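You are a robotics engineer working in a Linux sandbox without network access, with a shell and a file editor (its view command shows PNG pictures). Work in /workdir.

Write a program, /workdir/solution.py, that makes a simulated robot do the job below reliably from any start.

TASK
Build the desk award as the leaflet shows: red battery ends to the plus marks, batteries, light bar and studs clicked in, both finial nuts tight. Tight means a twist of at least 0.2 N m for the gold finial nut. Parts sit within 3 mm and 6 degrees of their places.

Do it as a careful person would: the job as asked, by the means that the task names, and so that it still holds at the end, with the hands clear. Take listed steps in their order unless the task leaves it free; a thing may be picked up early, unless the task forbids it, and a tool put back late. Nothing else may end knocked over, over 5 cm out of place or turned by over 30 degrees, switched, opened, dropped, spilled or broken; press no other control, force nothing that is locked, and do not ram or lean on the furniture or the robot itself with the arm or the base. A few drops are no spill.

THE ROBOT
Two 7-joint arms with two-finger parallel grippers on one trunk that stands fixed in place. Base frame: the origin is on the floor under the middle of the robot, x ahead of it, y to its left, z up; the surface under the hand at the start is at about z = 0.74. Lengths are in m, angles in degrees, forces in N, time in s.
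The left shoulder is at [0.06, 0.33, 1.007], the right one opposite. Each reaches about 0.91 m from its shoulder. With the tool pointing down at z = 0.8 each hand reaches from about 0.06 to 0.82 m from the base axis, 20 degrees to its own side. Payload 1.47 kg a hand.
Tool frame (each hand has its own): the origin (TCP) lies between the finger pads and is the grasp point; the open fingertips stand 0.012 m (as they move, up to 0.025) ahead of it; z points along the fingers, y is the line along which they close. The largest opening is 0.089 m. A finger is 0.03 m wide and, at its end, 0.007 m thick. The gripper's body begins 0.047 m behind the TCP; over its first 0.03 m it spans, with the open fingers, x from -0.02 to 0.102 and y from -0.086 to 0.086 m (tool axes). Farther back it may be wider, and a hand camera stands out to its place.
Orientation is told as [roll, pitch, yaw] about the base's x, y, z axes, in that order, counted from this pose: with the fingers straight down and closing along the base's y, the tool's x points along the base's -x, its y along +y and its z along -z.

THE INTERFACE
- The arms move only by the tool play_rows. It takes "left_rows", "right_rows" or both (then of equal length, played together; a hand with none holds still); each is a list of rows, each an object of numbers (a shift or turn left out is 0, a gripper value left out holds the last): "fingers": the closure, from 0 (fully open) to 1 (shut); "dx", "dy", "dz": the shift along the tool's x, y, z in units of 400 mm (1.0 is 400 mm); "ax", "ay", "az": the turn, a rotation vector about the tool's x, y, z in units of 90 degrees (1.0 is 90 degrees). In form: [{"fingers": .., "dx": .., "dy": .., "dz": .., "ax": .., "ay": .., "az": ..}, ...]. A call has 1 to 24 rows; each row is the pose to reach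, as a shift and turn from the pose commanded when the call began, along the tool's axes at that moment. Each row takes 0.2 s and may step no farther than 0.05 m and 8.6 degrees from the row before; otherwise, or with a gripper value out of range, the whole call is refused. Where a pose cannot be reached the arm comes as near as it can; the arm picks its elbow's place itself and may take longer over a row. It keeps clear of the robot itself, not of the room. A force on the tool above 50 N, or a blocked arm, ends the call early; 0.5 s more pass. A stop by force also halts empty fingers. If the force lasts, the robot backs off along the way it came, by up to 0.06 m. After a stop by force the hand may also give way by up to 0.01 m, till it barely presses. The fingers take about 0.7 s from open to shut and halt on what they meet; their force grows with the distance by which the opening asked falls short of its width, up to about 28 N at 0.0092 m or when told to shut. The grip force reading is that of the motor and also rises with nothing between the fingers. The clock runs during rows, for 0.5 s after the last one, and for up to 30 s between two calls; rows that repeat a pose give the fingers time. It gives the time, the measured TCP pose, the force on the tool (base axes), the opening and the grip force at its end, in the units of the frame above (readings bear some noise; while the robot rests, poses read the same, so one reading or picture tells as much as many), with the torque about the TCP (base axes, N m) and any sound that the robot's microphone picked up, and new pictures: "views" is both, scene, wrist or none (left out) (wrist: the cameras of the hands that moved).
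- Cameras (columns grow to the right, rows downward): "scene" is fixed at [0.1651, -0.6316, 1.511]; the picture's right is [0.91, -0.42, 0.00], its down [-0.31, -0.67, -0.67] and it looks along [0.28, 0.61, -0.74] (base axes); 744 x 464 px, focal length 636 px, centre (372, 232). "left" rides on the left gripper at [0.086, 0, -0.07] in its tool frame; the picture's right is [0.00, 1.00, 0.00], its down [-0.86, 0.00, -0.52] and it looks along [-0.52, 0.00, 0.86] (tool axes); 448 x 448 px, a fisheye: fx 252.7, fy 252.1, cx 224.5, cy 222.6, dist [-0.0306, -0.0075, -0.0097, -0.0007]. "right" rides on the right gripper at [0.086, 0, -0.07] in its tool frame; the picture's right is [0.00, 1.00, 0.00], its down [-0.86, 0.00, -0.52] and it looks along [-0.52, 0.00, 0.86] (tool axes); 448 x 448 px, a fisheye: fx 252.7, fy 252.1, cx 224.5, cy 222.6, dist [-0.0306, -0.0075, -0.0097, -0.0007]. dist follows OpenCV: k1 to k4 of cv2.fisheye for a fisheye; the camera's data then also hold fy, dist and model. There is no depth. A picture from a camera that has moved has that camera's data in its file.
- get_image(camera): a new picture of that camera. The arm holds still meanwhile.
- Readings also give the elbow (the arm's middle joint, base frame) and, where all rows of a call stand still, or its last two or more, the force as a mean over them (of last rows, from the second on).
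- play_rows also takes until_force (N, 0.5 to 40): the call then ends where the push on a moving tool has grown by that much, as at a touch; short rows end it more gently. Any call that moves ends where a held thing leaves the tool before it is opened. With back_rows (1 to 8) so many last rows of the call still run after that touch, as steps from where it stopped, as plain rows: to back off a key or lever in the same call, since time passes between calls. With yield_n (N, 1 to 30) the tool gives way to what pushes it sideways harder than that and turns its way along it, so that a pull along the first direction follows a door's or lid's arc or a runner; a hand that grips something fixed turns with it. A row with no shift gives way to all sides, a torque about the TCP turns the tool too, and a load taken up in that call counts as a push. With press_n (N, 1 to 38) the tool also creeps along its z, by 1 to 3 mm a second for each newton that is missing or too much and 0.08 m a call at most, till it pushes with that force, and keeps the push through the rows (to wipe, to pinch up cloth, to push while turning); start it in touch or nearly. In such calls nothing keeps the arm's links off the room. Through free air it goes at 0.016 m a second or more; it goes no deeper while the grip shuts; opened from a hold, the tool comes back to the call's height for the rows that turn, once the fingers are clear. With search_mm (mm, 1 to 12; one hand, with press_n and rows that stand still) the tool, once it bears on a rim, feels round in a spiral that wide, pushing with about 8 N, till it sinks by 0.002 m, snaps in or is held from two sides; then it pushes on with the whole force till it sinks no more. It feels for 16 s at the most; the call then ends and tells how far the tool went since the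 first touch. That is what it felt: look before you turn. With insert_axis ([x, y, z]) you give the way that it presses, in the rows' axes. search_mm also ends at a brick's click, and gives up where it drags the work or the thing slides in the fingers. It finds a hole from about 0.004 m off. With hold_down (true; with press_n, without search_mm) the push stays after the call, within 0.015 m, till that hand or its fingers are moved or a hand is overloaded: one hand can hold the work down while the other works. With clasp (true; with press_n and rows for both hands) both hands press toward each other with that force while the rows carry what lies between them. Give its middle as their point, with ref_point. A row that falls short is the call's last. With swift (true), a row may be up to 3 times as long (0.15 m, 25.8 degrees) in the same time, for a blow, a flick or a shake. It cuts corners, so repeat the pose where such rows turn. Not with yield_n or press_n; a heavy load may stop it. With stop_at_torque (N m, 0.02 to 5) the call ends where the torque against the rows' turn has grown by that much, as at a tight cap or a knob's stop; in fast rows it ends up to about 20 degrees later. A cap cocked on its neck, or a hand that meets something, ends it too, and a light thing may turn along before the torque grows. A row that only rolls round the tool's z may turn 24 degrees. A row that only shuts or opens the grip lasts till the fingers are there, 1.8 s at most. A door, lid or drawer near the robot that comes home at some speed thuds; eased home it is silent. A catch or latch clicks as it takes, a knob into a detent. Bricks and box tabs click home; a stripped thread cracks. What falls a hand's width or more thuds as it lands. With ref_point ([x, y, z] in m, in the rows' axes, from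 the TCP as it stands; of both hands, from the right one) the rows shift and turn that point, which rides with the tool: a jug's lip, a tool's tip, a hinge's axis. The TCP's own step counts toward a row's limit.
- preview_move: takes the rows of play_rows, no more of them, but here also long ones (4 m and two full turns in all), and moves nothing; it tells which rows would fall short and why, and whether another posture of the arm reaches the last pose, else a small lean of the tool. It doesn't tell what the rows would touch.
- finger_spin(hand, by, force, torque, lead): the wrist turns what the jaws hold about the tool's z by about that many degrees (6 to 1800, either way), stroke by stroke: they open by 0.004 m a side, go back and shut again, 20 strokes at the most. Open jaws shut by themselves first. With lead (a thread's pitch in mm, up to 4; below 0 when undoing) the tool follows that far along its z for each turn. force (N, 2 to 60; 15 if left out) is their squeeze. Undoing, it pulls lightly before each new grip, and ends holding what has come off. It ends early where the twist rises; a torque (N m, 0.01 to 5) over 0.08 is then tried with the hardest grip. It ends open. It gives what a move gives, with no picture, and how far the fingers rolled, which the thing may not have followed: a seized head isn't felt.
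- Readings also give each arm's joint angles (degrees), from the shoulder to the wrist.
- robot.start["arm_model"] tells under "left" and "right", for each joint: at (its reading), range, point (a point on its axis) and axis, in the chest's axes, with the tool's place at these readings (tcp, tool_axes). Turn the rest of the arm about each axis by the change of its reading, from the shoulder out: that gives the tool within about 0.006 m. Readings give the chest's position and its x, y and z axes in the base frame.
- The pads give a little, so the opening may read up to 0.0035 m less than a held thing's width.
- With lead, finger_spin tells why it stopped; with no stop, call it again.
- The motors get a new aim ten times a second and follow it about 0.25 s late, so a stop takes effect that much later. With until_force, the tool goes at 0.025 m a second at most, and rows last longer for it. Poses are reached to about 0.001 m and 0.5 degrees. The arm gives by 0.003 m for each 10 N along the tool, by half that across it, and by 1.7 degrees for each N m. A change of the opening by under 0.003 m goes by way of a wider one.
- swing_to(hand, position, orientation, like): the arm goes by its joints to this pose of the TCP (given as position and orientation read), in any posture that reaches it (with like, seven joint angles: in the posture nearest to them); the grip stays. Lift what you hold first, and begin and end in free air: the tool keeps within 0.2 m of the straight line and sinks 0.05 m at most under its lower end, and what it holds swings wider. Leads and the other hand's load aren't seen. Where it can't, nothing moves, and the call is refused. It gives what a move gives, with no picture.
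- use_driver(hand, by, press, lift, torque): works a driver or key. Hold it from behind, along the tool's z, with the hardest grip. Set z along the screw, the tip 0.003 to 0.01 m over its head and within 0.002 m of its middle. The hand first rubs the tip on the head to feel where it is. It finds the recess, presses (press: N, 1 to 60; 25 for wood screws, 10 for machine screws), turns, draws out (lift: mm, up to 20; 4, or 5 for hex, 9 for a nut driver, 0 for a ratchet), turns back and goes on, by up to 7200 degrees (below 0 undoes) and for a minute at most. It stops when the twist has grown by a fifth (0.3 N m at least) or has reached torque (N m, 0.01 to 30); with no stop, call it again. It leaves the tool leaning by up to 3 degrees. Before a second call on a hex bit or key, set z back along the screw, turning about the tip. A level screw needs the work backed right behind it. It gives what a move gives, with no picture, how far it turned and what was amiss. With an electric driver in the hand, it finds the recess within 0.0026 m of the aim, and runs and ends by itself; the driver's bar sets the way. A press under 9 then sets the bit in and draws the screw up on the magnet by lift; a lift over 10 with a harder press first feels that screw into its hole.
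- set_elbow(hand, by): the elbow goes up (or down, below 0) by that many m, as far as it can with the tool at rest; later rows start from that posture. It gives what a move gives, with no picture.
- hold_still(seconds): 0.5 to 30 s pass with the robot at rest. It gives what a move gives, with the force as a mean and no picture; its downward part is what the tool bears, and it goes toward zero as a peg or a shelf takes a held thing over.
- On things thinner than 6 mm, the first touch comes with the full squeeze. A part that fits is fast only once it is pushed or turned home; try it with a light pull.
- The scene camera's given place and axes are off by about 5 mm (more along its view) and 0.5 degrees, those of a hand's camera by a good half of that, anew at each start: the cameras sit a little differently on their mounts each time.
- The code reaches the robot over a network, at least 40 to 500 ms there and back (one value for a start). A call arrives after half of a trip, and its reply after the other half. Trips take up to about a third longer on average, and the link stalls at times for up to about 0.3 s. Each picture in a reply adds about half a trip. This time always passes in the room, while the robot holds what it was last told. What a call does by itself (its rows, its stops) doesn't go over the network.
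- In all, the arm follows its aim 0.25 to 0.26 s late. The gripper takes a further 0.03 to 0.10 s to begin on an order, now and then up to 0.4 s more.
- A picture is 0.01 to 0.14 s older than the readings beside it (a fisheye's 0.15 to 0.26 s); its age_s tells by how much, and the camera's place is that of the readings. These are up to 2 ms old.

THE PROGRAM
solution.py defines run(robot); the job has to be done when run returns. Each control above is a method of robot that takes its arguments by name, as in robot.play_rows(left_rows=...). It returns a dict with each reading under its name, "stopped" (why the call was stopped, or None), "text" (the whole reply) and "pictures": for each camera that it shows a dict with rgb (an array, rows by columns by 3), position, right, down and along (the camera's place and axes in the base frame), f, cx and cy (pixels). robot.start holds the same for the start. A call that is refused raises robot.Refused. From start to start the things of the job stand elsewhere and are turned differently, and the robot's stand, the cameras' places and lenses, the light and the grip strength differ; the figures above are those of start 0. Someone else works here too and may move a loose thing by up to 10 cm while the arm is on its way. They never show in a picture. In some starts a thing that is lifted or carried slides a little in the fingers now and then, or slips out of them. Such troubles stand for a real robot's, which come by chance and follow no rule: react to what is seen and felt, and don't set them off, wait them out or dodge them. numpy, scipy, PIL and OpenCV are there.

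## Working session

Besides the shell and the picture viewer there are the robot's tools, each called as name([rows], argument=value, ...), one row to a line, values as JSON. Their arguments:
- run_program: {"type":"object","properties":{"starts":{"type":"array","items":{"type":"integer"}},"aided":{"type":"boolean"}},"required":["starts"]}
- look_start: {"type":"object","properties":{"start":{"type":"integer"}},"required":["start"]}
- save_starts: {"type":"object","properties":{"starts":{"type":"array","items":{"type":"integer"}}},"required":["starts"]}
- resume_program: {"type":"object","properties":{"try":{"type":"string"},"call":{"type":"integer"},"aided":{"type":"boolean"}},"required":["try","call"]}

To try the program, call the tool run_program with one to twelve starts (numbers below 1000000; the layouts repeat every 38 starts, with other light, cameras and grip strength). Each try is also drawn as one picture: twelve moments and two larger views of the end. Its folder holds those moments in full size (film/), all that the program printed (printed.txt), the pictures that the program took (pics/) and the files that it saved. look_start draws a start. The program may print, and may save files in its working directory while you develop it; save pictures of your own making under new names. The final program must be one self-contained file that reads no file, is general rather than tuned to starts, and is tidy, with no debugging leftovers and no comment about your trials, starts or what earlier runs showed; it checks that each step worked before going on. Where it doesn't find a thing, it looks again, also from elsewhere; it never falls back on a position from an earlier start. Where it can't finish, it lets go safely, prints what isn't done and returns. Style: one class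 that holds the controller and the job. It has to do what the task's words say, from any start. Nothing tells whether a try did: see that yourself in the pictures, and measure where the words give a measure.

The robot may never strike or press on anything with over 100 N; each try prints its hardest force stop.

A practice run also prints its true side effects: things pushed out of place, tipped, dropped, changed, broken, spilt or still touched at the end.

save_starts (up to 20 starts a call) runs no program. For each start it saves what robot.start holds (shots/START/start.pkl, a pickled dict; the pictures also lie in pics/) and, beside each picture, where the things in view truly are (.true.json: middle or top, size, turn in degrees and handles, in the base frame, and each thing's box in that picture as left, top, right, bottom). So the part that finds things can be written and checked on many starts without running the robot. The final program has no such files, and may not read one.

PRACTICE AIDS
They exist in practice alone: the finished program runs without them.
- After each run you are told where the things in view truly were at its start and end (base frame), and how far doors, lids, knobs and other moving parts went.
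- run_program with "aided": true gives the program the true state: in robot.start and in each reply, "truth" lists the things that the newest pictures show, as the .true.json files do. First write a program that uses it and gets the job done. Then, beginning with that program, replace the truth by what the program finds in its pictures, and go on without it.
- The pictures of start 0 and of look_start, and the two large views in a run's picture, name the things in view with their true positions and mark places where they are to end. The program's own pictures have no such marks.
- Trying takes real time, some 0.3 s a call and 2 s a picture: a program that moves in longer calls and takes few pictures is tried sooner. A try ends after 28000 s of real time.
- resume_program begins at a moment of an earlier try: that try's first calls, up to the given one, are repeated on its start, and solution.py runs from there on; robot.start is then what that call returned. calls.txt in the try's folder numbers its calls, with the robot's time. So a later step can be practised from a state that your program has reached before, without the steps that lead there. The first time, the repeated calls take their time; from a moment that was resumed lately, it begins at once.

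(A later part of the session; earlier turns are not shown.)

```bash
cd /workdir; wc -l src/*.py; cat src/a_geom.py src/b_motion.py
```

```text
  384 src/a_geom.py
  179 src/a_pict.py
  139 src/b_motion.py
  272 src/c_plan.py
   75 src/d_look.py
   74 src/e_see.py
  203 src/f_find.py
  149 src/g_hold.py
  102 src/h_fit.py
   81 src/i_job.py
    4 src/z_run.py
 1662 total
"""Builds the desk award with both arms, guided by the two hand cameras.

Lengths are in mm and angles in degrees; a pose is a 4 x 4 matrix in the robot's base frame.
"""

import functools
import itertools
import math
from types import SimpleNamespace

import cv2
import numpy as np
from scipy.spatial import ConvexHull
from scipy.spatial.transform import Rotation

X, Y, Z = np.eye(3)


# ---------------------------------------------------------------- poses

def frame(position=(0, 0, 0), turn=(0, 0, 0)):
    pose = np.eye(4)
    pose[:3, :3] = cv2.Rodrigues(np.radians(np.array(turn, float)))[0]
    pose[:3, 3] = position
    return pose


def turn_of(pose):
    return Rotation.from_matrix(pose[:3, :3]).as_rotvec(degrees=True)


def inverse(pose):
    back = np.eye(4)
    back[:3, :3] = pose[:3, :3].T
    back[:3, 3] = -pose[:3, 3] @ pose[:3, :3]
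    return back


def carry(pose, points):
    """The points, given in the frame of one pose or of a stack of poses, in the outer frame."""
    points = np.asarray(points, float)
    shift = pose[..., None, :3, 3] if points.ndim > 1 else pose[..., :3, 3]
    return points @ np.swapaxes(pose[..., :3, :3], -1, -2) + shift


def moved(pose, shift):
    pose = pose.copy()
    pose[..., :3, 3] += shift
    return pose


def length(vectors):
    return np.sqrt(np.sum(np.square(vectors), axis=-1))


def unit(vectors):
    return vectors / (length(vectors)[..., None] + 1e-12)


def wrap(angle):
    return (angle + 180) % 360 - 180


def bearing(vector):
    return np.degrees(np.arctan2(vector[..., 1], vector[..., 0]))


def slant(vectors):
    """The angle between unit vectors and straight up."""
    return np.degrees(np.arccos(np.clip(vectors[..., 2], -1, 1)))


def turn_between(start, end):
    """The shortest turn that takes one unit vector to another."""
    return unit(np.cross(start, end) + 1e-9 * X) * np.degrees(np.arccos(np.clip(start @ end, -1, 1)))


def tool_pose(position, heading, lean=(0, 0, 0)):
    """A tool that points down with its camera toward the heading, and is then leaned."""
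    return frame(position, lean) @ frame(turn=heading * Z) @ frame(turn=180 * X)


def heading_and_lean(tool):
    lean = turn_between(Z, -tool[:3, 2])
    return float(bearing(frame(turn=-lean)[:3, :3] @ tool[:3, 0])), lean


# ---------------------------------------------------------------- shapes

GREEN, RED, BLUE, GOLD, MAPLE, WALNUT, WHITE, DARK, STEEL = range(9)


def convex(corners, colour=-1):
    corners = np.array(corners, float)
    hull = ConvexHull(corners)
    normals = hull.equations[:, :3]
    edges = [(*corners[np.delete(hull.simplices[i], k)], normals[i], normals[j])
             for i, beside in enumerate(hull.neighbors) for k, j in enumerate(beside)
             if j > i and normals[i] @ normals[j] < 0.9999]
    rim = np.vstack([corners] + [np.linspace(a, b, int(length(b - a) / 20) + 2)[1:-1] for a, b, *_ in edges])
    return SimpleNamespace(colour=colour, planes=np.unique(hull.equations.round(5), axis=0), edges=edges,
                           corners=corners, rim=rim, triangles=corners[hull.simplices], normals=normals)


def prism(outline, span, colour=-1, axis=2):
    return convex([np.insert(np.array(point, float), axis, end) for point in outline for end in span], colour)


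def box(xs, ys, zs, colour=-1):
    return prism([(x, y) for x in xs for y in ys], zs, colour)


def slab(xs, ys, zs, colour):
    """A box with all its edges bevelled by 1 mm."""
    return convex([corner + (1 - face) * (-1) ** np.array(ends) for face in (X, Y, Z) for ends in np.ndindex(2, 2, 2)
                   for corner in [np.array([span[end] for span, end in zip((xs, ys, zs), ends)])]], colour)


def circle(radius, centre=(0, 0), sides=24):
    angles = np.radians(np.arange(sides) * 360 / sides)
    return np.stack([np.cos(angles), np.sin(angles)], 1) * radius + centre


def star(outer, inner, centre, span, colour, axis):
    tips, notches = circle(outer, sides=10)[:, ::-1], circle(inner, sides=10)[:, ::-1]
    return [prism(np.array([tips[k], notches[k - 1], notches[k + 1], -0.3 * notches[k]]) + centre, span, colour, axis)
            for k in range(0, 10, 2)]


def around(centre, size):
    return centre - size / 2, centre + size / 2


def material(solid, points):
    """The colour of the stuff at each point, or -1 for air."""
    found = np.full(points.shape[:-1], -1)
    for block in solid.blocks + solid.hollows:
        found[(points @ block.planes[:, :3].T + block.planes[:, 3]).max(-1) < 0] = block.colour
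    return found


def shape(blocks, hollows=(), step=3.0):
    """A union of convex blocks less convex hollows, with points sampled on its faces and its edges."""
    solid = SimpleNamespace(blocks=list(blocks), hollows=list(hollows))
    faces, edges = [], []
    for block in solid.blocks + solid.hollows:
        sign = 1 if block.colour >= 0 else -1
        for (a, b, c), normal in zip(block.triangles, block.normals):
            count = math.ceil(length(np.cross(b - a, c - a)) / step ** 2)
            u, v = (np.outer([0.754878, 0.569840], np.arange(count) + len(faces)) + 0.5) % 1
            u, v = np.where(u + v > 1, [1 - u, 1 - v], [u, v])
            faces += [[a + i * (b - a) + j * (c - a), sign * normal] for i, j in zip(u, v)]
        for a, b, one, other in block.edges:
            count = max(3 if length(b - a) > 3.5 else 1, round(length(b - a) / step))
            edges += [[a + (b - a) * (k + 0.5) / count, unit(b - a), sign * one, sign * other] for k in range(count)]
    skin, normals = np.array(faces).transpose(1, 0, 2)
    colours = material(solid, skin - 0.05 * normals)
    bare = (colours >= 0) & (material(solid, skin + 0.05 * normals) < 0)
    solid.skin, solid.normals, solid.colours = skin[bare], normals[bare], colours[bare]
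    solid.outer = np.flatnonzero(material(SimpleNamespace(blocks=solid.blocks, hollows=[]), solid.skin + 0.05 * solid.normals) < 0)
    solid.area = len(solid.outer) * step ** 2 / 2

    points, tangents, one, other = np.array(edges).transpose(1, 0, 2)
    ring = circle(1, sides=24)[1::2]
    ring = ring[:, :1] * one[:, None] + ring[:, 1:] * np.cross(tangents, one)[:, None]
    stuff = material(solid, points[:, None] + 0.3 * ring)
    air = (stuff < 0).sum(1)
    rounded = np.sum(one * other, 1) > 0.8
    two_coloured = stuff.max(1) != np.where(stuff < 0, 99, stuff).min(1)
    real = (air > 0) & (air < 12) & ((air != 6) | two_coloured | rounded)
    real[np.setdiff1d(np.arange(len(points)), np.unique(points.round(1), axis=0, return_index=True)[1])] = False
    solid.edge, solid.tangent, solid.rounded = points[real], tangents[real], rounded[real]
    solid.sides = np.stack([one, other], 1)[real]
    solid.outward = unit(np.sum(ring * (stuff < 0)[..., None], 1))[real]
    solid.cloud = np.vstack([solid.skin[::2], solid.edge])
    corners = np.vstack([block.corners for block in solid.blocks])
    solid.corners = corners[ConvexHull(corners).vertices]
    solid.bounds = np.stack([corners.min(0), corners.max(0)])
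    return solid


# ---------------------------------------------------------------- the kit

def half_turns(*axes):
    return [frame()] + [frame(turn=180 * axis) for axis in axes]


def steps_about(axis, count):
    return [frame(turn=axis * 360 * k / count) for k in range(count)]


def pinch(axis, width, spots, bites, fitting=True):
    """Grips across an axis of a part: the pads cover one of the spots, their tips a bite past it."""
    return SimpleNamespace(axis=np.array(axis, float), width=width, spots=spots, bites=bites, fitting=fitting)


def marks(normal, spots, aside, contrast, weight):
    """Spots on the face with this normal that are darker, by at least the contrast, than the places aside from them."""
    return SimpleNamespace(normal=normal, points=np.array(spots) + np.outer([0, *aside], X)[:, None], contrast=contrast, weight=weight)


def kit():
    """The parts, each about its middle with x along its length, z up and its front toward -y."""
    along = lambda z, *xs: [(x, 0, z) for x in xs]
    level = lambda angle: (math.cos(math.radians(angle)), math.sin(math.radians(angle)), 0)
    part = lambda solid, alike, pinches, **more: SimpleNamespace(
        **{'solid': solid, 'alike': alike, 'pinches': pinches, 'tilts': 31, 'centred': False, 'rolls': (0,), 'clicks': 0,
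           'slack': 1.8, 'spins': 0, 'guises': [frame()], 'flips': [], 'marks': [],
           'rights_itself': 0, **more})
    return {
        'battery': part(
            shape([prism(circle(7), (-25, 13), GREEN, 0), prism(circle(7), (13, 24.2), RED, 0)], step=2.5),
            steps_about(X, 60), [pinch(Y, 14, along(0, 0), (4, 2.5)), pinch(Y, 14, along(0, -14, 14), (4, 2), False),
                                 pinch(X, 50, along(0, 0), (4, 1.5), False)],
            tilts=9, centred=True, clicks=12, spins=X),
        'cover': part(
            shape([box((-108, 108), (-28, 28), (-6.5, 5.5), MAPLE)]
                  + [box((-99, 99), around(y, 4), (-11.5, -6), MAPLE) for y in (-21, 21)]
                  + [prism(circle(2, (x, 0), 12), (5, 11.5), STEEL) for x in (-50, 0, 50)], step=6),
            half_turns(Z), [pinch(Y, 56, along(0, 0, -25, 25), (4, 2)), pinch(Y, 56, along(0, -55, 55), (4,), False)],
            guises=half_turns(X)),
        'stud': part(
            shape([prism(circle(11.8), (-5.5, 5.7), BLUE)] + star(10.3, 5.1, (0, 0), (4, 6.6), GOLD, 2),
                  [prism(circle(2.5, sides=12), (-5.5, 2))], step=2),
            steps_about(Z, 5), [pinch(level(angle), 24, along(0, 0), (3.8, 2, -0.7)) for angle in range(0, 36, 9)],
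            clicks=10, spins=Z, rights_itself=35,
            guises=[flip @ turn for flip in half_turns(X) for turn in steps_about(Z, 20)[:4]]),
        'light bar': part(
            shape([box((-54, 54), (-7.5, 7.5), (-8, 8), WHITE)]
                  + [box(around(x, 4.5), around(0, 4.5), (7, 8), GOLD) for x in range(-42, 43, 14)], step=4),
            half_turns(Z), [pinch(Y, 15, along(4, 18, 15, 21), (2.5, 1.5)), pinch(Y, 15, along(2, 0, -38, 38), (6, 2, -0.5), False),
                            pinch(Z, 16, along(0, -38, 38), (4, 1, -2), False)],
            tilts=1, centred=True, rolls=(-6, 6), clicks=22, slack=6.5, guises=[frame(x * X) for x in (0, -14, 14)],
            flips=steps_about(X, 4), marks=[marks(Z, along(8, *range(-42, 43, 14)), (-6, 6), 0.08, 1)]),
        'pillar': part(
            shape([box((-13, 13), (-13, 13), (-60, 60), MAPLE)],
                  [box((7, 13), (-3.6, 3.6), (-60, 60)), prism(circle(3.7, sides=12), (-60, 60))], step=4),
            half_turns(X), [pinch(axis, 26, [(0, 0, 40)], (14, 22, 8)) for axis in (Y, X)]
            + [pinch(axis, 26, [(0, 0, -40), (0, 0, 0)], (8,), False) for axis in (Y, X)],
            guises=steps_about(Z, 12)),
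        'blue panel': part(
            shape([slab((-67.5, 67.5), (-2, 4), (-35, 35), BLUE),
                   prism([(-38, -17), (-38, 21), (-6, 2)], (-3.8, -1), GOLD, 1)]
                  + [box(around(x, 10), (-3.8, -1), (-16.7, 21), GOLD) for x in (10, 29)], step=5),
            [frame()], [pinch(Y, 8, along(25, 0), (12, 6)), pinch(Z, 70, along(0, -45, 45), (3,), False)],
            guises=[frame(Y) @ flip @ frame(-Y) for flip in half_turns(X, Y, Z)]),
        'rail': part(
            shape([box((-60.4, 60.4), (-8, 8), (-6.5, 6.5), WALNUT), slab((-67.5, 67.5), (-3, 3), (-6.5, 6.5), WALNUT)], step=4),
            half_turns(Z), [pinch(Y, 16, along(0, 0, -20, 20), (4, 1)), pinch(Y, 16, along(0, -44, 44), (4,), False),
                            pinch(Z, 13, along(0, -44, 44), (5,), False)],
            guises=steps_about(X, 4)[:2], flips=half_turns(X)),
        'name panel': part(
            shape([slab((-67.5, 67.5), (-3, 3), (-10.5, 10.5), GOLD)], step=4),
            half_turns(Z), [pinch(Y, 6, along(4, 0, -20, 20), (9, 3)), pinch(Y, 6, along(0, -48, 48), (7,), False),
                            pinch(Z, 21, along(0, -48, 48, -36, 36), (2, 0.8), False)],
            guises=[frame(x * X) for x in (0, -2, 2, -4, 4, -7, 7, -10, 10, -14, 14)]
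            + [frame(turn=roll * X) for roll in (-30, -15, 15, 30)], flips=half_turns(X),
            marks=[marks(y * Y, [(3.5 * y, 3 * y, z) for z in (-2, 0, 2, 4)], [-7 * y], 0.05, 0.35) for y in (-1, 1)]),
        'beam': part(
            shape([box((-98, 98), (-15, 15), (-7, 7), WALNUT)],
                  [box((-10.6, 10.6), (-5.7, 5.7), (-3, 7))] + [prism(circle(3.7, (x, 0), 12), (-7, 7)) for x in (-75, 75)], step=4),
            half_turns(Z), [pinch(Y, 30, along(0, 0, -20, 20), (4.5, 2)), pinch(Y, 30, along(0, -60, 60), (4.5,), False),
                            pinch(Z, 14, along(0, -60, 60), (8,), False)],
            guises=half_turns(X)),
        'crest': part(
            shape(star(27, 12.5, (0, 4.5), (-5, 5), GOLD, 1)
                  + [box((-9.5, 9.5), (-5, 5), (-31.5, -19), GOLD), box((-5, 5), (-5, 5), (-20, 0), GOLD)], step=2.5),
            half_turns(Z), [pinch(Y, 10, along(8, 0), (8, 2)), pinch(X, 18, along(-28, 0), (3.5,), False)]),
        'nut': part(
            shape([convex([(*point, z) for radius, z in ((13.5, -14), (13.5, 2), (2, 14.2))
                           for point in circle(radius, sides=12)], GOLD)],
                  [prism(circle(3.5, sides=12), (-14, -2))], step=2),
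            steps_about(Z, 36), [pinch(Y, 26.5, along(-6, 0), (5, 1.5))], tilts=1, centred=True, slack=7.7, spins=Z,
            rights_itself=20),
    }


def award_base():
    """The base and its two rods, about the middle of its top face."""
    return shape(
        [box((-60, 60), (-115, 115), (-30, 0), WALNUT), box(around(-8.6, 12.6), (-85, 85), (-18, -16.5), WHITE)]
        + [prism(circle(2.75, (31, y), 12), (-6, 137), STEEL) for y in (-75, 75)],
        [box(around(-26, 48), (-100, 100), (-16.5, 0)), box(around(31, 16.5), (-55, 55), (-6, 0))]
        + [box(around(31, 28), around(y, 28), (-5, 0)) for y in (-75, 75)], step=6)


def tray():
    """What is fixed to the mat round the base: pegs, stands and corner stops."""
    blocks = [box(around(x + side, 5), around(y, 8), (-30, -22), MAPLE)
              for x in (-70, -120, -170) for side in (-10, 10) for y in (-176, -214)]
    blocks += [box(around(x + side, 8), around(y, span), (-30, top), MAPLE)
               for x, y, span, apart, top in ((5, 250, 100, 7.5, -22), (75, 250, 100, 7.5, -18), (25, -330, 30, 9.5, -20))
               for side in (-apart, apart)]
    blocks += [box((x * sx, 70.5 * sx), (y * sy, 125.5 * sy), (-30, -22), MAPLE)
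               for sx in (-1, 1) for sy in (-1, 1) for x, y in ((60.5, 90.5), (35.5, 115.5))]
    return shape(blocks, step=5)


def leaflet():
    """The leaflet on its stand, behind the base."""
    return shape([prism([(124, -30), (276, 232), (322, -30)], (-345, 79), WHITE, 1)], step=60)


# The leaflet's steps: the part, its place from the middle of the base's top face, its turn about the upright.
STEPS = (
    [('battery', (-26, y, -9.5), -90) for y in (0, 57, -57)]
    + [('cover', (-26, 0, 6.5), -90)]
    + [('stud', (-26, y, 17.5), -90) for y in (0, 50, -50)]
    + [('light bar', (31, 0, 2), -90), ('pillar', (31, 75, 55), -90), ('pillar', (31, -75, 55), 90),
       ('blue panel', (31, 0, 44.5), -90), ('rail', (31, 0, 86.5), -90), ('name panel', (31, 0, 103.5), -90),
       ('beam', (31, 0, 122), -90), ('crest', (31, 0, 150.5), -90)]
    + [('nut', (31, y, 143), -90) for y in (75, -75)])

TIGHT, THREAD_PITCH = 0.3, 1.0
BASE_TOP, MAT_TOP, TABLE_TOP = 779.0, 749.0, 740.0
MAT = ((-210, 320), (-368, 368))
LEAFLET = SimpleNamespace(foot=127, ys=(-343, 77), run=149, rise=257)
MAP_CORNER, MAP_SIZE = np.array([100, -680]), (800, 1340)
MARGINS = np.array([1, 3, 6, 14])

# ---------------------------------------------------------------- the robot

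HANDS = ('left', 'right')
SIDE = {'left': 1, 'right': -1}
SHOULDER = {hand: np.array([60.0, 330 * SIDE[hand], 1007]) for hand in HANDS}
REST = {hand: np.array([310.0, 500 * SIDE[hand], 1030]) for hand in HANDS}
OTHER = {'left': 'right', 'right': 'left'}
MEETING = (420, 0, 1000)
WIDEST = 88.8
CAMERA = np.array([86.0, 0, -70])


def tip_reach(opening):
    """How far the fingertips stand ahead of the TCP."""
    return math.sqrt(55 ** 2 - (opening / 2 - 9.0) ** 2) - 30.0


def hand_boxes(opening, shut=None):
    """Boxes (low and high corner, for y >= 0) round a hand whose fingers may close from opening to shut."""
    shut = opening if shut is None else shut
    inner, outer, tip, back = shut / 2, opening / 2, tip_reach(shut), tip_reach(opening)
    swing = math.asin((outer - 9.0) / 55) + math.radians(25)
    return np.array([
        [(-15, inner, back - 9), (15, outer + 7, tip)],
        [(-15, inner, back - 36), (15, outer + 14, tip - 9)],
        [(-18, inner, back - 52), (18, outer + 24, tip - 32)],
        [(-18, inner, back - 70), (18, outer + 34, tip - 50)],
        [(-20, 20, -100), (20, 44 + 48 * math.sin(swing), -82 + 48 * math.cos(swing))],
        [(-24, -1, -80), (24, 42, -47)],
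        [(-37, -1, -150), (37, 54, -70)],
        [(-56, -1, -123), (-30, 30, -82)],
        [(72, -1, -102), (112, 13, -64)],
        [(36, -1, -130), (80, 4, -85)],
        [(-55, -1, -330), (55, 55, -150)]], float)


@functools.lru_cache(64)
def hand_points(opening, shut, coarse=False):
    """Points on the faces of the hand's boxes; coarse: only on the fingertips and the outer corners."""
    points = []
    steps = (5, 99, 99, 99, 99, 99, 99, 99, 99, 99, 999) if coarse else (3, 5, 6, 6, 6, 6, 7, 6, 5, 4, 14)
    for (low, high), step in zip(hand_boxes(opening, shut), steps):
        axes = [np.linspace(a, b, math.ceil((b - a) / step) + 1) for a, b in zip(low, high)]
        grid = np.stack(np.meshgrid(*axes), -1).reshape(-1, 3)
        outer = (grid[:, 2] == high[2]) if coarse else (grid == high).any(1) | (grid == low)[:, :2].any(1)
        points.append(grid[outer & (grid[:, 1] >= -1)])
    points = np.vstack(points)
    return np.vstack([points, points * (1, -1, 1)])


def gap(boxes, pose, points):
    """How near the points come to the boxes of a hand at this pose."""
    x, y, z = carry(inverse(pose), points).T
    apart = [np.maximum(boxes[:, 0, k, None] - values, values - boxes[:, 1, k, None])
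             for k, values in enumerate((x, np.abs(y), z))]
    return float(np.maximum(np.maximum(apart[0], apart[1]), apart[2]).min())


def leeway(relief, points):
    """The least height of the points over each layer of a height map."""
    x = np.clip((points[..., 0] - MAP_CORNER[0] + 0.5).astype(int), 0, MAP_SIZE[0] - 1)
    y = np.clip((points[..., 1] - MAP_CORNER[1] + 0.5).astype(int), 0, MAP_SIZE[1] - 1)
    return (points[..., 2] - 0.1 * relief.reshape(len(relief), -1)[:, x * MAP_SIZE[1] + y]).min(-1)


class AwardBuilder:
    """Finds the parts, plans the grips and builds the award; a setback is raised as RuntimeError."""

    def __init__(self, robot):
        self.robot = robot
        self.state = robot.start
        self.kit = kit()
        self.base = SimpleNamespace(name='base', solid=award_base(), pose=None)
        self.tray, self.leaflet = tray(), leaflet()
        self.loose, self.placed, self.spots = [], [], []
        self.held = dict.fromkeys(HANDS)
        self.mount = {hand: np.zeros(6) for hand in HANDS}
        self.cast = dict.fromkeys(HANDS)
        self.random = np.random.default_rng(0)
        self.grips = {name: self.list_grips(kind) for name, kind in self.kit.items()}
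        self.heard = ''
        self.blame = {}
        self.intent = None

    # ------------------------------------------------------------ moving

    def call(self, control, **arguments):
        reply = getattr(self.robot, control)(**arguments)
        if 'left_position' in reply:
            self.state = reply
        self.heard += ' %s' % reply.get('heard', '')
        return reply

    def tool(self, hand):
        pose = frame(1000 * np.array(self.state[hand + '_position']))
        turn = Rotation.from_euler('xyz', self.state[hand + '_orientation'], degrees=True)
        pose[:3, :3] = turn.as_matrix() * (-1, 1, -1)
        return pose

    def opening(self, hand):
        return float(np.clip(1000 * self.state[hand + '_grip_width'], 0, WIDEST))

    def play(self, hand, poses, opening=None, stride=45, **options):
        """Takes the tool through the poses along straight lines and returns the last reply."""
        poses, views = list(poses), options.pop('views', None)
        while poses:
            here = last = self.tool(hand)
            rows = []
            while poses and len(rows) < 24:
                shift, turn = poses[0][:3, 3] - last[:3, 3], turn_of(inverse(last) @ poses[0])
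                count = math.ceil(max(length(shift) / stride, length(turn) / 8, 1) - 1e-6)
                last = poses.pop(0) if count == 1 else moved(last @ frame(turn=turn / count), shift / count)
                step = inverse(here) @ last
                values = [*step[:3, 3] / 400, *turn_of(step) / 90]
                rows.append(dict(zip(('dx', 'dy', 'dz', 'ax', 'ay', 'az'), map(float, values))))
                if opening is not None:
                    rows[-1]['fingers'] = float(np.clip(1 - opening / WIDEST, 0, 1))
            if views and not poses:
                options['views'] = views
            reply = self.call('play_rows', **{hand + '_rows': rows}, **options)
            headway = inverse(here) @ self.tool(hand)
            if reply['stopped'] or poses and length(headway[:3, 3]) + length(turn_of(headway)) < 1:
                break
        return reply

    def go(self, hand, poses, opening=None, **options):
        """Plays a move through free air and makes sure that it has arrived."""
        reply = self.play(hand, poses, opening, **options)
        if reply['stopped']:
            raise RuntimeError(reply['stopped'])
        miss = inverse(self.tool(hand)) @ poses[-1]
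        if length(miss[:3, 3]) > 15 or length(turn_of(miss)) > 5:
            raise RuntimeError('the %s arm falls short' % hand)
        return reply

    def settle(self, hand, target, within=0.35):
        for _ in range(4):
            miss = inverse(self.tool(hand)) @ target
            if np.abs(miss[:3, 3]).max() < within and np.abs(turn_of(miss)).max() < within:
                break
            self.go(hand, [target] * 3, stride=15)

    def twist(self, hand):
        """The heading of the camera, counted from straight away from the shoulder, as the wrist is wound."""
        tool = self.tool(hand)
        joint = SIDE[hand] * self.state[hand + '_joint angles'][6]
        return joint + wrap(heading_and_lean(tool)[0] - bearing(tool[:3, 3] - SHOULDER[hand]) - joint)

    def arc(self, hand, target):
        """Poses from here to the target that go round the shoulder and never wind the wrist past its stop."""
        ends = []
        for pose in (self.tool(hand), target):
            heading, lean = heading_and_lean(pose)
            out = pose[:3, 3] - SHOULDER[hand]
            ends.append(np.array([length(out[:2]), bearing(out), out[2], wrap(heading - bearing(out)), *lean]))
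        ends[0][3] = self.twist(hand)
        change = ends[1] - ends[0]
        distance = math.hypot(change[0], math.radians(change[1]) * max(ends[0][0], ends[1][0]))
        count = math.ceil(max(distance / 40, (abs(change[1] + change[3]) + length(change[4:])) / 7.5, 1))
        return [tool_pose(SHOULDER[hand] + carry(frame(turn=around_z * Z), (radius, 0, z)), around_z + twist, lean)
                for radius, around_z, z, twist, *lean in np.linspace(*ends, count + 1)]

    def outline(self, hand, opening=None):
        """Points on the hand and on what it holds, in the tool's frame."""
        now, load = round(self.opening(hand)), self.held[hand]
        then = now if opening is None else round(opening)
        points = hand_points(max(now, then), min(now, then))
        return np.vstack([points, carry(load.grip, load.solid.cloud)]) if load else points

    def travel(self, hand, target, opening=None, **options):
        """Goes to the target over whatever stands in the way, rising and sinking upright at the ends."""
        relief, points, way = self.relief()[-1:], self.outline(hand, opening), self.arc(hand, target)
        needed = np.array([pose[2, 3] - min(0, leeway(relief, carry(pose, points))[0]) for pose in way])
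        apart = np.abs(np.subtract.outer(range(len(way)), range(len(way))))
        heights = (needed - 22 * np.maximum(apart - (len(way) > 3), 0)).max(1)
        over = [moved(pose, (height - pose[2, 3]) * Z) for pose, height in zip(way, heights)]
        if abs(self.state[hand + '_joint angles'][2]) > 22:
            self.go(hand, [over[0]] * 2)
            self.call('set_elbow', hand=hand, by=0.3)
        elif heights[0] > way[0][2, 3] + 1:
            over.insert(0, over[0])
        if heights[-1] > target[2, 3] + 1:
            drop = heights[-1] - target[2, 3]
            over += [moved(target, rest * Z) for rest in np.linspace(drop, 0, math.ceil(drop / 25) + 1)]
        return self.go(hand, over[1:] + [target] * 3, opening, **options)

    def park(self, hand):
        rest = tool_pose(REST[hand], 0)
        if length(self.tool(hand)[:3, 3] - rest[:3, 3]) > 40:
            self.travel(hand, rest)

    def unwind(self, hand):
        """Brings an arm whose shoulder has wound up back to its usual posture, high over the bench."""
        if np.abs(self.state[hand + '_joint angles'])[[0, 2]].max() > 110:
            self.play(hand, [moved(self.tool(hand), (REST[hand][2] + 30 - self.tool(hand)[2, 3]) * Z)])
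            if self.tool(hand)[2, 3] > REST[hand][2] - 20:
                self.call('swing_to', hand=hand, position=(REST[hand] / 1000).tolist(), orientation=[0, 0, 180],
                          like=[-30, -35, 0, 137, 0, 77, -30])

    def use(self, hand):
        """Gets the other arm out of this one's way."""
        self.park(OTHER[hand])
```

```bash
cd /workdir; cat src/g_hold.py src/h_fit.py src/i_job.py src/z_run.py
```

```text
    # ------------------------------------------------------------ taking and setting down

    def study(self, step):
        """A plan for the step whose part has just been measured from close by."""
        for _ in range(5):
            self.seek(step[0])
            parts = [part for part in self.loose if part.name == step[0]]
            parts = [part for part in parts if self.sits(step, part, 12, 8)] or parts
            plan = self.intent = self.plan(step, parts)
            if not plan:
                for part in parts:
                    self.review(self.views_over(part.pose[:3, 3]), part)
                continue
            self.use(plan.hand)
            views = self.close_views(plan.hand, plan.poses[0] @ plan.grip, plan.openings[0])
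            self.review(views, plan.part)
            if self.is_among(plan.part, self.loose) and self.shows(views[-1], plan.part) and not (self.spots and self.missing()):
                relief = self.relief(plan.part)
                stops = [self.source(plan.part, relief), SimpleNamespace(**{**vars(plan.stops[1]), 'relief': relief})]
                plan = self.choose(plan.hand, plan.part, stops, plan.cost + 5)
                if plan:
                    plan.views, self.intent = views, plan
                    return plan
        raise RuntimeError('no way is seen to take the %s' % step[0])

    def pick(self, plan):
        hand, part, tool = plan.hand, plan.part, plan.poses[0] @ plan.grip
        self.travel(hand, tool @ frame(-25 * Z), plan.openings[0])
        view = self.reach_round(plan)
        part.pose = self.twin_nearest(part, part.pose, plan.poses[0])
        if not self.shows(view, part):
            raise RuntimeError('the %s is not between the fingers' % part.name)
        self.fit_edges(part, plan.views + [view], FIRM, (3, 2, 1.5))
        self.grasp(plan)
        self.forget(part)

    def reach_round(self, plan):
        """Slides the open fingers gently round the part and returns a picture from there."""
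        hand, tool = plan.hand, plan.poses[0] @ plan.grip
        reply = self.play(hand, [tool @ frame(-8 * Z), tool @ frame(-4 * Z), tool], stride=5, until_force=5)
        if reply['stopped'] and carry(inverse(self.tool(hand)), tool[:3, 3])[2] > 3.5:
            raise RuntimeError('the fingers meet something on their way to the %s' % plan.part.name)
        if not reply['stopped']:
            self.settle(hand, tool, 0.6)
        return self.look(hand)

    def grasp(self, plan):
        hand, part = plan.hand, plan.part
        self.play(hand, [self.tool(hand)] * 4, opening=0)
        if not -4 < self.opening(hand) - plan.width < 2.5:
            raise RuntimeError('the fingers have not closed on the %s' % part.name)
        planned, seen = inverse(plan.grip), inverse(self.tool(hand)) @ part.pose
        part.grip = self.slid(planned, *(seen - planned)[[0, 2], 3], turn_of(seen @ plan.grip)[1])
        part.width, self.held[hand] = plan.width, part

    def hand_over(self, offer):
        """Passes the held part to the other hand and returns that hand's plan."""
        giver, part, taking = offer.hand, offer.part, self.plan_taking(offer)
        if not taking:
            raise RuntimeError('the %s cannot be passed on' % part.name)
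        self.hover(giver, offer.poses[1], 0)
        self.settle(giver, offer.poses[1] @ inverse(part.grip), 0.6)
        tool = taking.poses[0] @ taking.grip
        try:
            self.travel(taking.hand, tool @ frame(-70 * Z), taking.openings[0])
            self.go(taking.hand, [tool @ frame(-25 * Z)] * 2, stride=15)
            part.pose = self.tool(giver) @ part.grip
            self.fit_edges(part, [self.reach_round(taking)], FIRM, (3, 2, 1.5))
            self.grasp(taking)
        except RuntimeError:
            self.withdraw(taking.hand, taking.openings[0])
            raise
        self.held[giver], self.intent = None, taking
        taking.poses[0], taking.openings[0] = taking.poses[1], taking.openings[1]
        self.withdraw(giver, offer.openings[1] + 8)
        return taking

    def withdraw(self, hand, opening):
        self.play(hand, [self.tool(hand)] * 4, opening)
        self.back_off(hand, 70)
        self.park(hand)

    @staticmethod
    def slid(grip, x, z, turn):
        """A part's pose in the hand after it has slid along the pads and turned on them."""
        return frame(grip[:3, 3] + (x, 0, z), turn * Y) @ moved(grip, -grip[:3, 3])

    def gauge(self, hand, view):
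        """Measures in a picture how the held part now sits between the fingers."""
        load, axes = self.held[hand], view.tool[:3, :3]
        if self.opening(hand) < load.width - 4.5:
            raise RuntimeError('the %s has slipped out' % load.name)
        load.pose = known = view.tool @ load.grip
        clues = self.clues([view], load.solid, load)

        def merit(poses, points):
            backed, _, filled = backing(load.solid, poses, clues, 2 * points)[:, 0]
            slides = (poses - known)[:, :3, 3] @ axes
            return backed / np.sqrt(filled + 50) * (1 - np.sum((slides / (40, 1, 70)) ** 2, 1))

        def jolt(poses, spread):
            grips, noise = inverse(view.tool) @ poses, self.random.normal(0, spread, (len(poses), 3))
            return view.tool @ np.array([self.slid(grip, *slide) for grip, slide in zip(grips, noise * (1, 1.5, 1.5))])

        likeliest = self.climb(jolt(np.tile(known, (300, 1, 1)), 3), merit, jolt, (1.2, 0.6))[0]
        firm, slipped = (SimpleNamespace(solid=load.solid, pose=pose) for pose in (known, likeliest))
        self.fit_edges(firm, [view], (0.4, 1, 0.4, 0.3, 0.7, 0.5), (3, 2, 1.5), axes)
        self.fit_edges(slipped, [view], (2, 1, 4, 0.3, 4, 0.5), (4, 3, 2, 1.5), axes, prior=known)
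        seen = inverse(view.tool) @ (slipped if slipped.fit > firm.fit + 0.1 else firm).pose
        load.grip = self.slid(load.grip, *(seen - load.grip)[[0, 2], 3], turn_of(seen @ inverse(load.grip))[1])

    def hover(self, hand, pose, height):
        """Brings the held part over a pose and measures its seat in the hand there."""
        self.gauge(hand, self.look(hand, moved(pose, height * Z) @ inverse(self.held[hand].grip)))

    def height_over(self, hand, pose):
        return (self.tool(hand) @ self.held[hand].grip - pose)[2, 3]

    def sink(self, hand, pose, edges=(0,), force=5):
        """Lowers the held part till it touches or is past a pose, slowly near the heights where it may meet an edge."""
        here, poses = self.tool(hand), []
        start = height = self.height_over(hand, pose)
        while height > -4:
            height -= 2 if min(abs(height - 2 - edge) for edge in edges) < 5 else 5
            poses.append(moved(here, (height - start) * Z))
        if poses:
            self.play(hand, poses, until_force=force)

    def let_go(self, hand, opening):
        """Opens the hand and returns the part, posed where it was held."""
        part, self.held[hand] = self.held[hand], None
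        part.pose = self.tool(hand) @ part.grip
        self.loose.append(part)
        self.play(hand, [self.tool(hand)] * 4, opening)
        return part

    def back_off(self, hand, distance=45, **options):
        """Draws the empty hand back along its fingers."""
        return self.play(hand, [self.tool(hand) @ frame(-distance * Z)] * 3, stride=12, **options)

    def set_down(self, hand, pose, opening):
        self.hover(hand, pose, 25)
        self.settle(hand, moved(pose, 7 * Z) @ inverse(self.held[hand].grip), 0.6)
        self.sink(hand, pose, force=3)
        part = self.let_go(hand, opening)
        if self.kit[part.name].rights_itself:
            part.pose = self.settled(part, part.pose)
        self.back_off(hand)

    # ------------------------------------------------------------ fitting

    def press(self, hand, force, turn=0, **options):
        """Pushes straight down with this force, turning clockwise meanwhile if asked."""
        here = self.tool(hand)
        turned = frame(here[:3, 3], -turn * Z) @ moved(here, -here[:3, 3])
        down = [float(part) for part in -here[2, :3]]
        return self.play(hand, [here] * 5 + [turned] * 2, press_n=force, insert_axis=down, **options)

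    def has_clicked(self):
        return self.heard.rfind('snap') > self.heard.rfind('pop')

    def place_of(self, step, part):
        return self.twin_nearest(part, self.goal(step), part.pose)

    def sits(self, step, part, height, aside=4.5):
        """Whether a part is in its place, or straight over it by no more than this height."""
        turn = turn_of(inverse(self.place_of(step, part)) @ part.pose) * (1 - self.kit[part.name].spins)
        shift = (part.pose - self.goal(step))[:3, 3]
        return length(shift[:2]) < aside and shift[2] < height and np.abs(turn).max() < 10

    def insert(self, step, plan):
        """Lowers the held part into its place, feeling for the way in where it meets an edge."""
        hand, seat, kind, entry = plan.hand, plan.poses[1], self.kit[step[0]], self.entry(step)
        taken = plan.part.grip
        for _ in range(2):
            self.hover(hand, seat, entry + 14)
            doubt = max(0, (plan.part.grip - taken)[2, 3])
            self.settle(hand, moved(seat, (entry + 4) * Z) @ inverse(plan.part.grip))
            for searches in range(4):
                guided = searches and 'sank' in (self.press(hand, 10, search_mm=2 + searches)['stopped'] or '')
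                self.sink(hand, seat, (0, entry))
                if kind.clicks and kind.slack < 4 and not self.has_clicked():
                    self.press(hand, kind.clicks)
                if self.has_clicked() or self.height_over(hand, seat) + (0 if searches else doubt) <= kind.slack:
                    return
                if guided and not kind.clicks and self.height_over(hand, seat) <= kind.slack + 7:
                    self.gauge(hand, self.look(hand))
                    if self.height_over(hand, seat) <= kind.slack or searches > 1:
                        return
            self.play(hand, [moved(self.tool(hand), (entry + 14 - self.height_over(hand, seat)) * Z)], stride=8)
        raise RuntimeError('the %s does not go in' % step[0])

    def push_home(self, hand, part):
        """Presses on a part with shut fingertips till it clicks."""
        top = part.pose[:3, 3] + (carry(part.pose, part.solid.corners)[:, 2].max() - part.pose[2, 3] + tip_reach(0)) * Z
        stop = self.stop([], self.relief(part), 'fit')
        tools = [tool_pose(top, heading) for heading in range(0, 360, 10)]
        tool = min(tools, key=lambda tool: self.strain(hand, tool) + self.crowding(stop, tool, 0)[0])
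        self.travel(hand, moved(tool, 12 * Z), 0)
        self.settle(hand, moved(tool, 6 * Z), 0.6)
        self.play(hand, [moved(tool, -8 * Z)], stride=2.5, until_force=5)
        for force in (14, 22, 30):
            if not self.has_clicked():
                self.press(hand, force)
        self.back_off(hand, 25)
        return self.look(hand, moved(tool, 30 * Z), 40)

    def screw(self, hand, seat):
        """Runs the held nut down its rod and tightens it."""
        self.press(hand, 4, turn=50)
        turned = 0
        while turned < 3600:
            reply = self.call('finger_spin', hand=hand, by=600, force=15, torque=TIGHT, lead=THREAD_PITCH)
            turned += abs(reply.get('fingers rolled', 600))
            if 'rose to the torque' in (reply['stopped'] or ''):
                return
            if 'nothing' in (reply['stopped'] or ''):
                break
            here = self.tool(hand)
            self.settle(hand, tool_pose((*seat[:2, 3], here[2, 3]), heading_and_lean(here)[0]))
        raise RuntimeError('the nut does not tighten')

    def fit(self, step, plan):
        """Puts the part in its place unless it is there, makes it fast, and checks it."""
        hand, part, kind, views = plan.hand, plan.part, self.kit[step[0]], plan.views
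        there = self.sits(step, part, kind.slack + (1.5 if kind.clicks else 0.4))
        if not there or step[0] == 'nut':
            self.pick(plan)
            if not there:
                self.insert(step, plan)
            if step[0] == 'nut':
                self.screw(hand, plan.poses[1])
            self.let_go(hand, max(plan.openings[1], self.opening(hand)))
            views = [self.look(hand), self.view_of(hand, self.back_off(hand, 40, views='wrist'))]
        if kind.clicks and not self.has_clicked():
            self.check(step, part, views, 7)
            views = [self.push_home(hand, part)]
            if not self.has_clicked():
                raise RuntimeError('the %s does not click in' % step[0])
        self.check(step, part, views, 3 if kind.clicks else 2.2)
        self.forget(part)
        self.placed.append(part)
        self.intent = None

    def check(self, step, part, views, height):
        """Measures a part that has been let go and makes sure that it sits in its place, or no higher than this over it."""
        part.pose = self.place_of(step, part)
        self.fit_edges(part, views, (1.5, 1.5, 1.5, 2, 2, 2), (5, 4, 3, 2, 1.5))
        if not self.shows(views[-1], part) or not self.sits(step, part, height):
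            raise RuntimeError('the %s does not sit in its place' % step[0])

    # ------------------------------------------------------------ the job

    def survey(self):
        """Finds the base, learns from it how the cameras sit on the hands, and finds the parts."""
        views = [view for hand in HANDS for view in self.survey_views(hand)]
        self.cast = {hand: mat_tint([view for view in views if view.hand == hand]) for hand in HANDS}
        if self.find_base(views) < 0.3:
            self.base.pose = None
            raise RuntimeError('the base is not to be seen')
        views += [view for hand in HANDS[::-1] for view in self.base_views(hand)]
        self.fit_edges(self.base, views, (10, 10, 0.1, 0.01, 0.01, 1), (4, 3, 2, 2, 1.5, 1.5), mounts=True)
        self.gather(views)

    def seek(self, name):
        """Looks for lost parts where they were last known, and all over the bench if none of this kind is left."""
        while self.spots and self.missing():
            self.review(self.views_over(self.spots.pop()))
        self.spots = []
        for hand in HANDS[::SIDE['left' if name in ('cover', 'rail', 'name panel', 'blue panel') else 'right']]:
            if not any(part.name == name for part in self.loose):
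                self.review(self.survey_views(hand))
        for x, y in ((-170, 0), (0, 0), (-130, 300), (-130, -300), (120, 330), (60, -450)):
            if not any(part.name == name for part in self.loose):
                self.review(self.views_over(carry(self.base.pose, (x, y, -30))))

    def recover(self):
        """After a setback: puts back what is still in hand, notes what is lost, and gets the hand clear."""
        plan = self.intent
        if not plan:
            return
        hand, load = plan.hand, self.held[plan.hand]
        similar = np.einsum('gij,ij->g', self.grips[plan.part.name].poses[:, :3, :3], plan.grip[:3, :3]) > 2.8
        self.blame[hand, plan.part.name] = self.blame.get((hand, plan.part.name), 0) + 0.5 + similar
        if load:
            self.play(hand, [self.tool(hand)] * 4, opening=0)
        if load and self.opening(hand) > load.width - 4.5:
            self.set_down(hand, plan.poses[0], plan.openings[0])
        else:
            self.held[hand] = None
            self.spots += [self.tool(hand)[:3, 3]] if load else []
            self.play(hand, [self.tool(hand)] * 4, max(plan.openings[1], self.opening(hand)))
            self.back_off(hand)
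            self.unwind(hand)
        self.intent = None

    def carry_out(self, step):
        """Does one step of the leaflet, trying again after setbacks."""
        self.blame, self.heard, trouble = {}, '', None
        for _ in range(12):
            try:
                self.recover()
                plan = self.study(step)
                if plan.stops[1].kind == 'fit' or self.sits(step, plan.part, 3):
                    return self.fit(step, plan)
                self.pick(plan)
                if plan.stops[1].kind == 'offer':
                    plan = self.hand_over(plan)
                self.set_down(plan.hand, plan.poses[1], plan.openings[1])
                self.intent = None
            except (RuntimeError, self.robot.Refused) as setback:
                trouble = setback
                self.note(step, setback)
        raise RuntimeError(trouble or 'the %s cannot be brought to its place' % step[0])

    def note(self, step, setback):
        print('Setback with the %s: %s' % (step[0], str(setback).split(';')[0]))

    def build(self):
        try:
            self.survey()
            for step in STEPS:
                self.carry_out(step)
            print('The award is built.')
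        except (RuntimeError, self.robot.Refused) as trouble:
            print('Stopped: %s. Not done: %s.' % (trouble, ', '.join(step[0] for step in STEPS[len(self.placed):])))
        for tidy_up in [self.recover] + [functools.partial(self.park, hand) for hand in HANDS]:
            try:
                tidy_up()
            except (RuntimeError, self.robot.Refused) as trouble:
                print('The hands are not both free and at rest: %s' % trouble)


def run(robot):
    AwardBuilder(robot).build()
```

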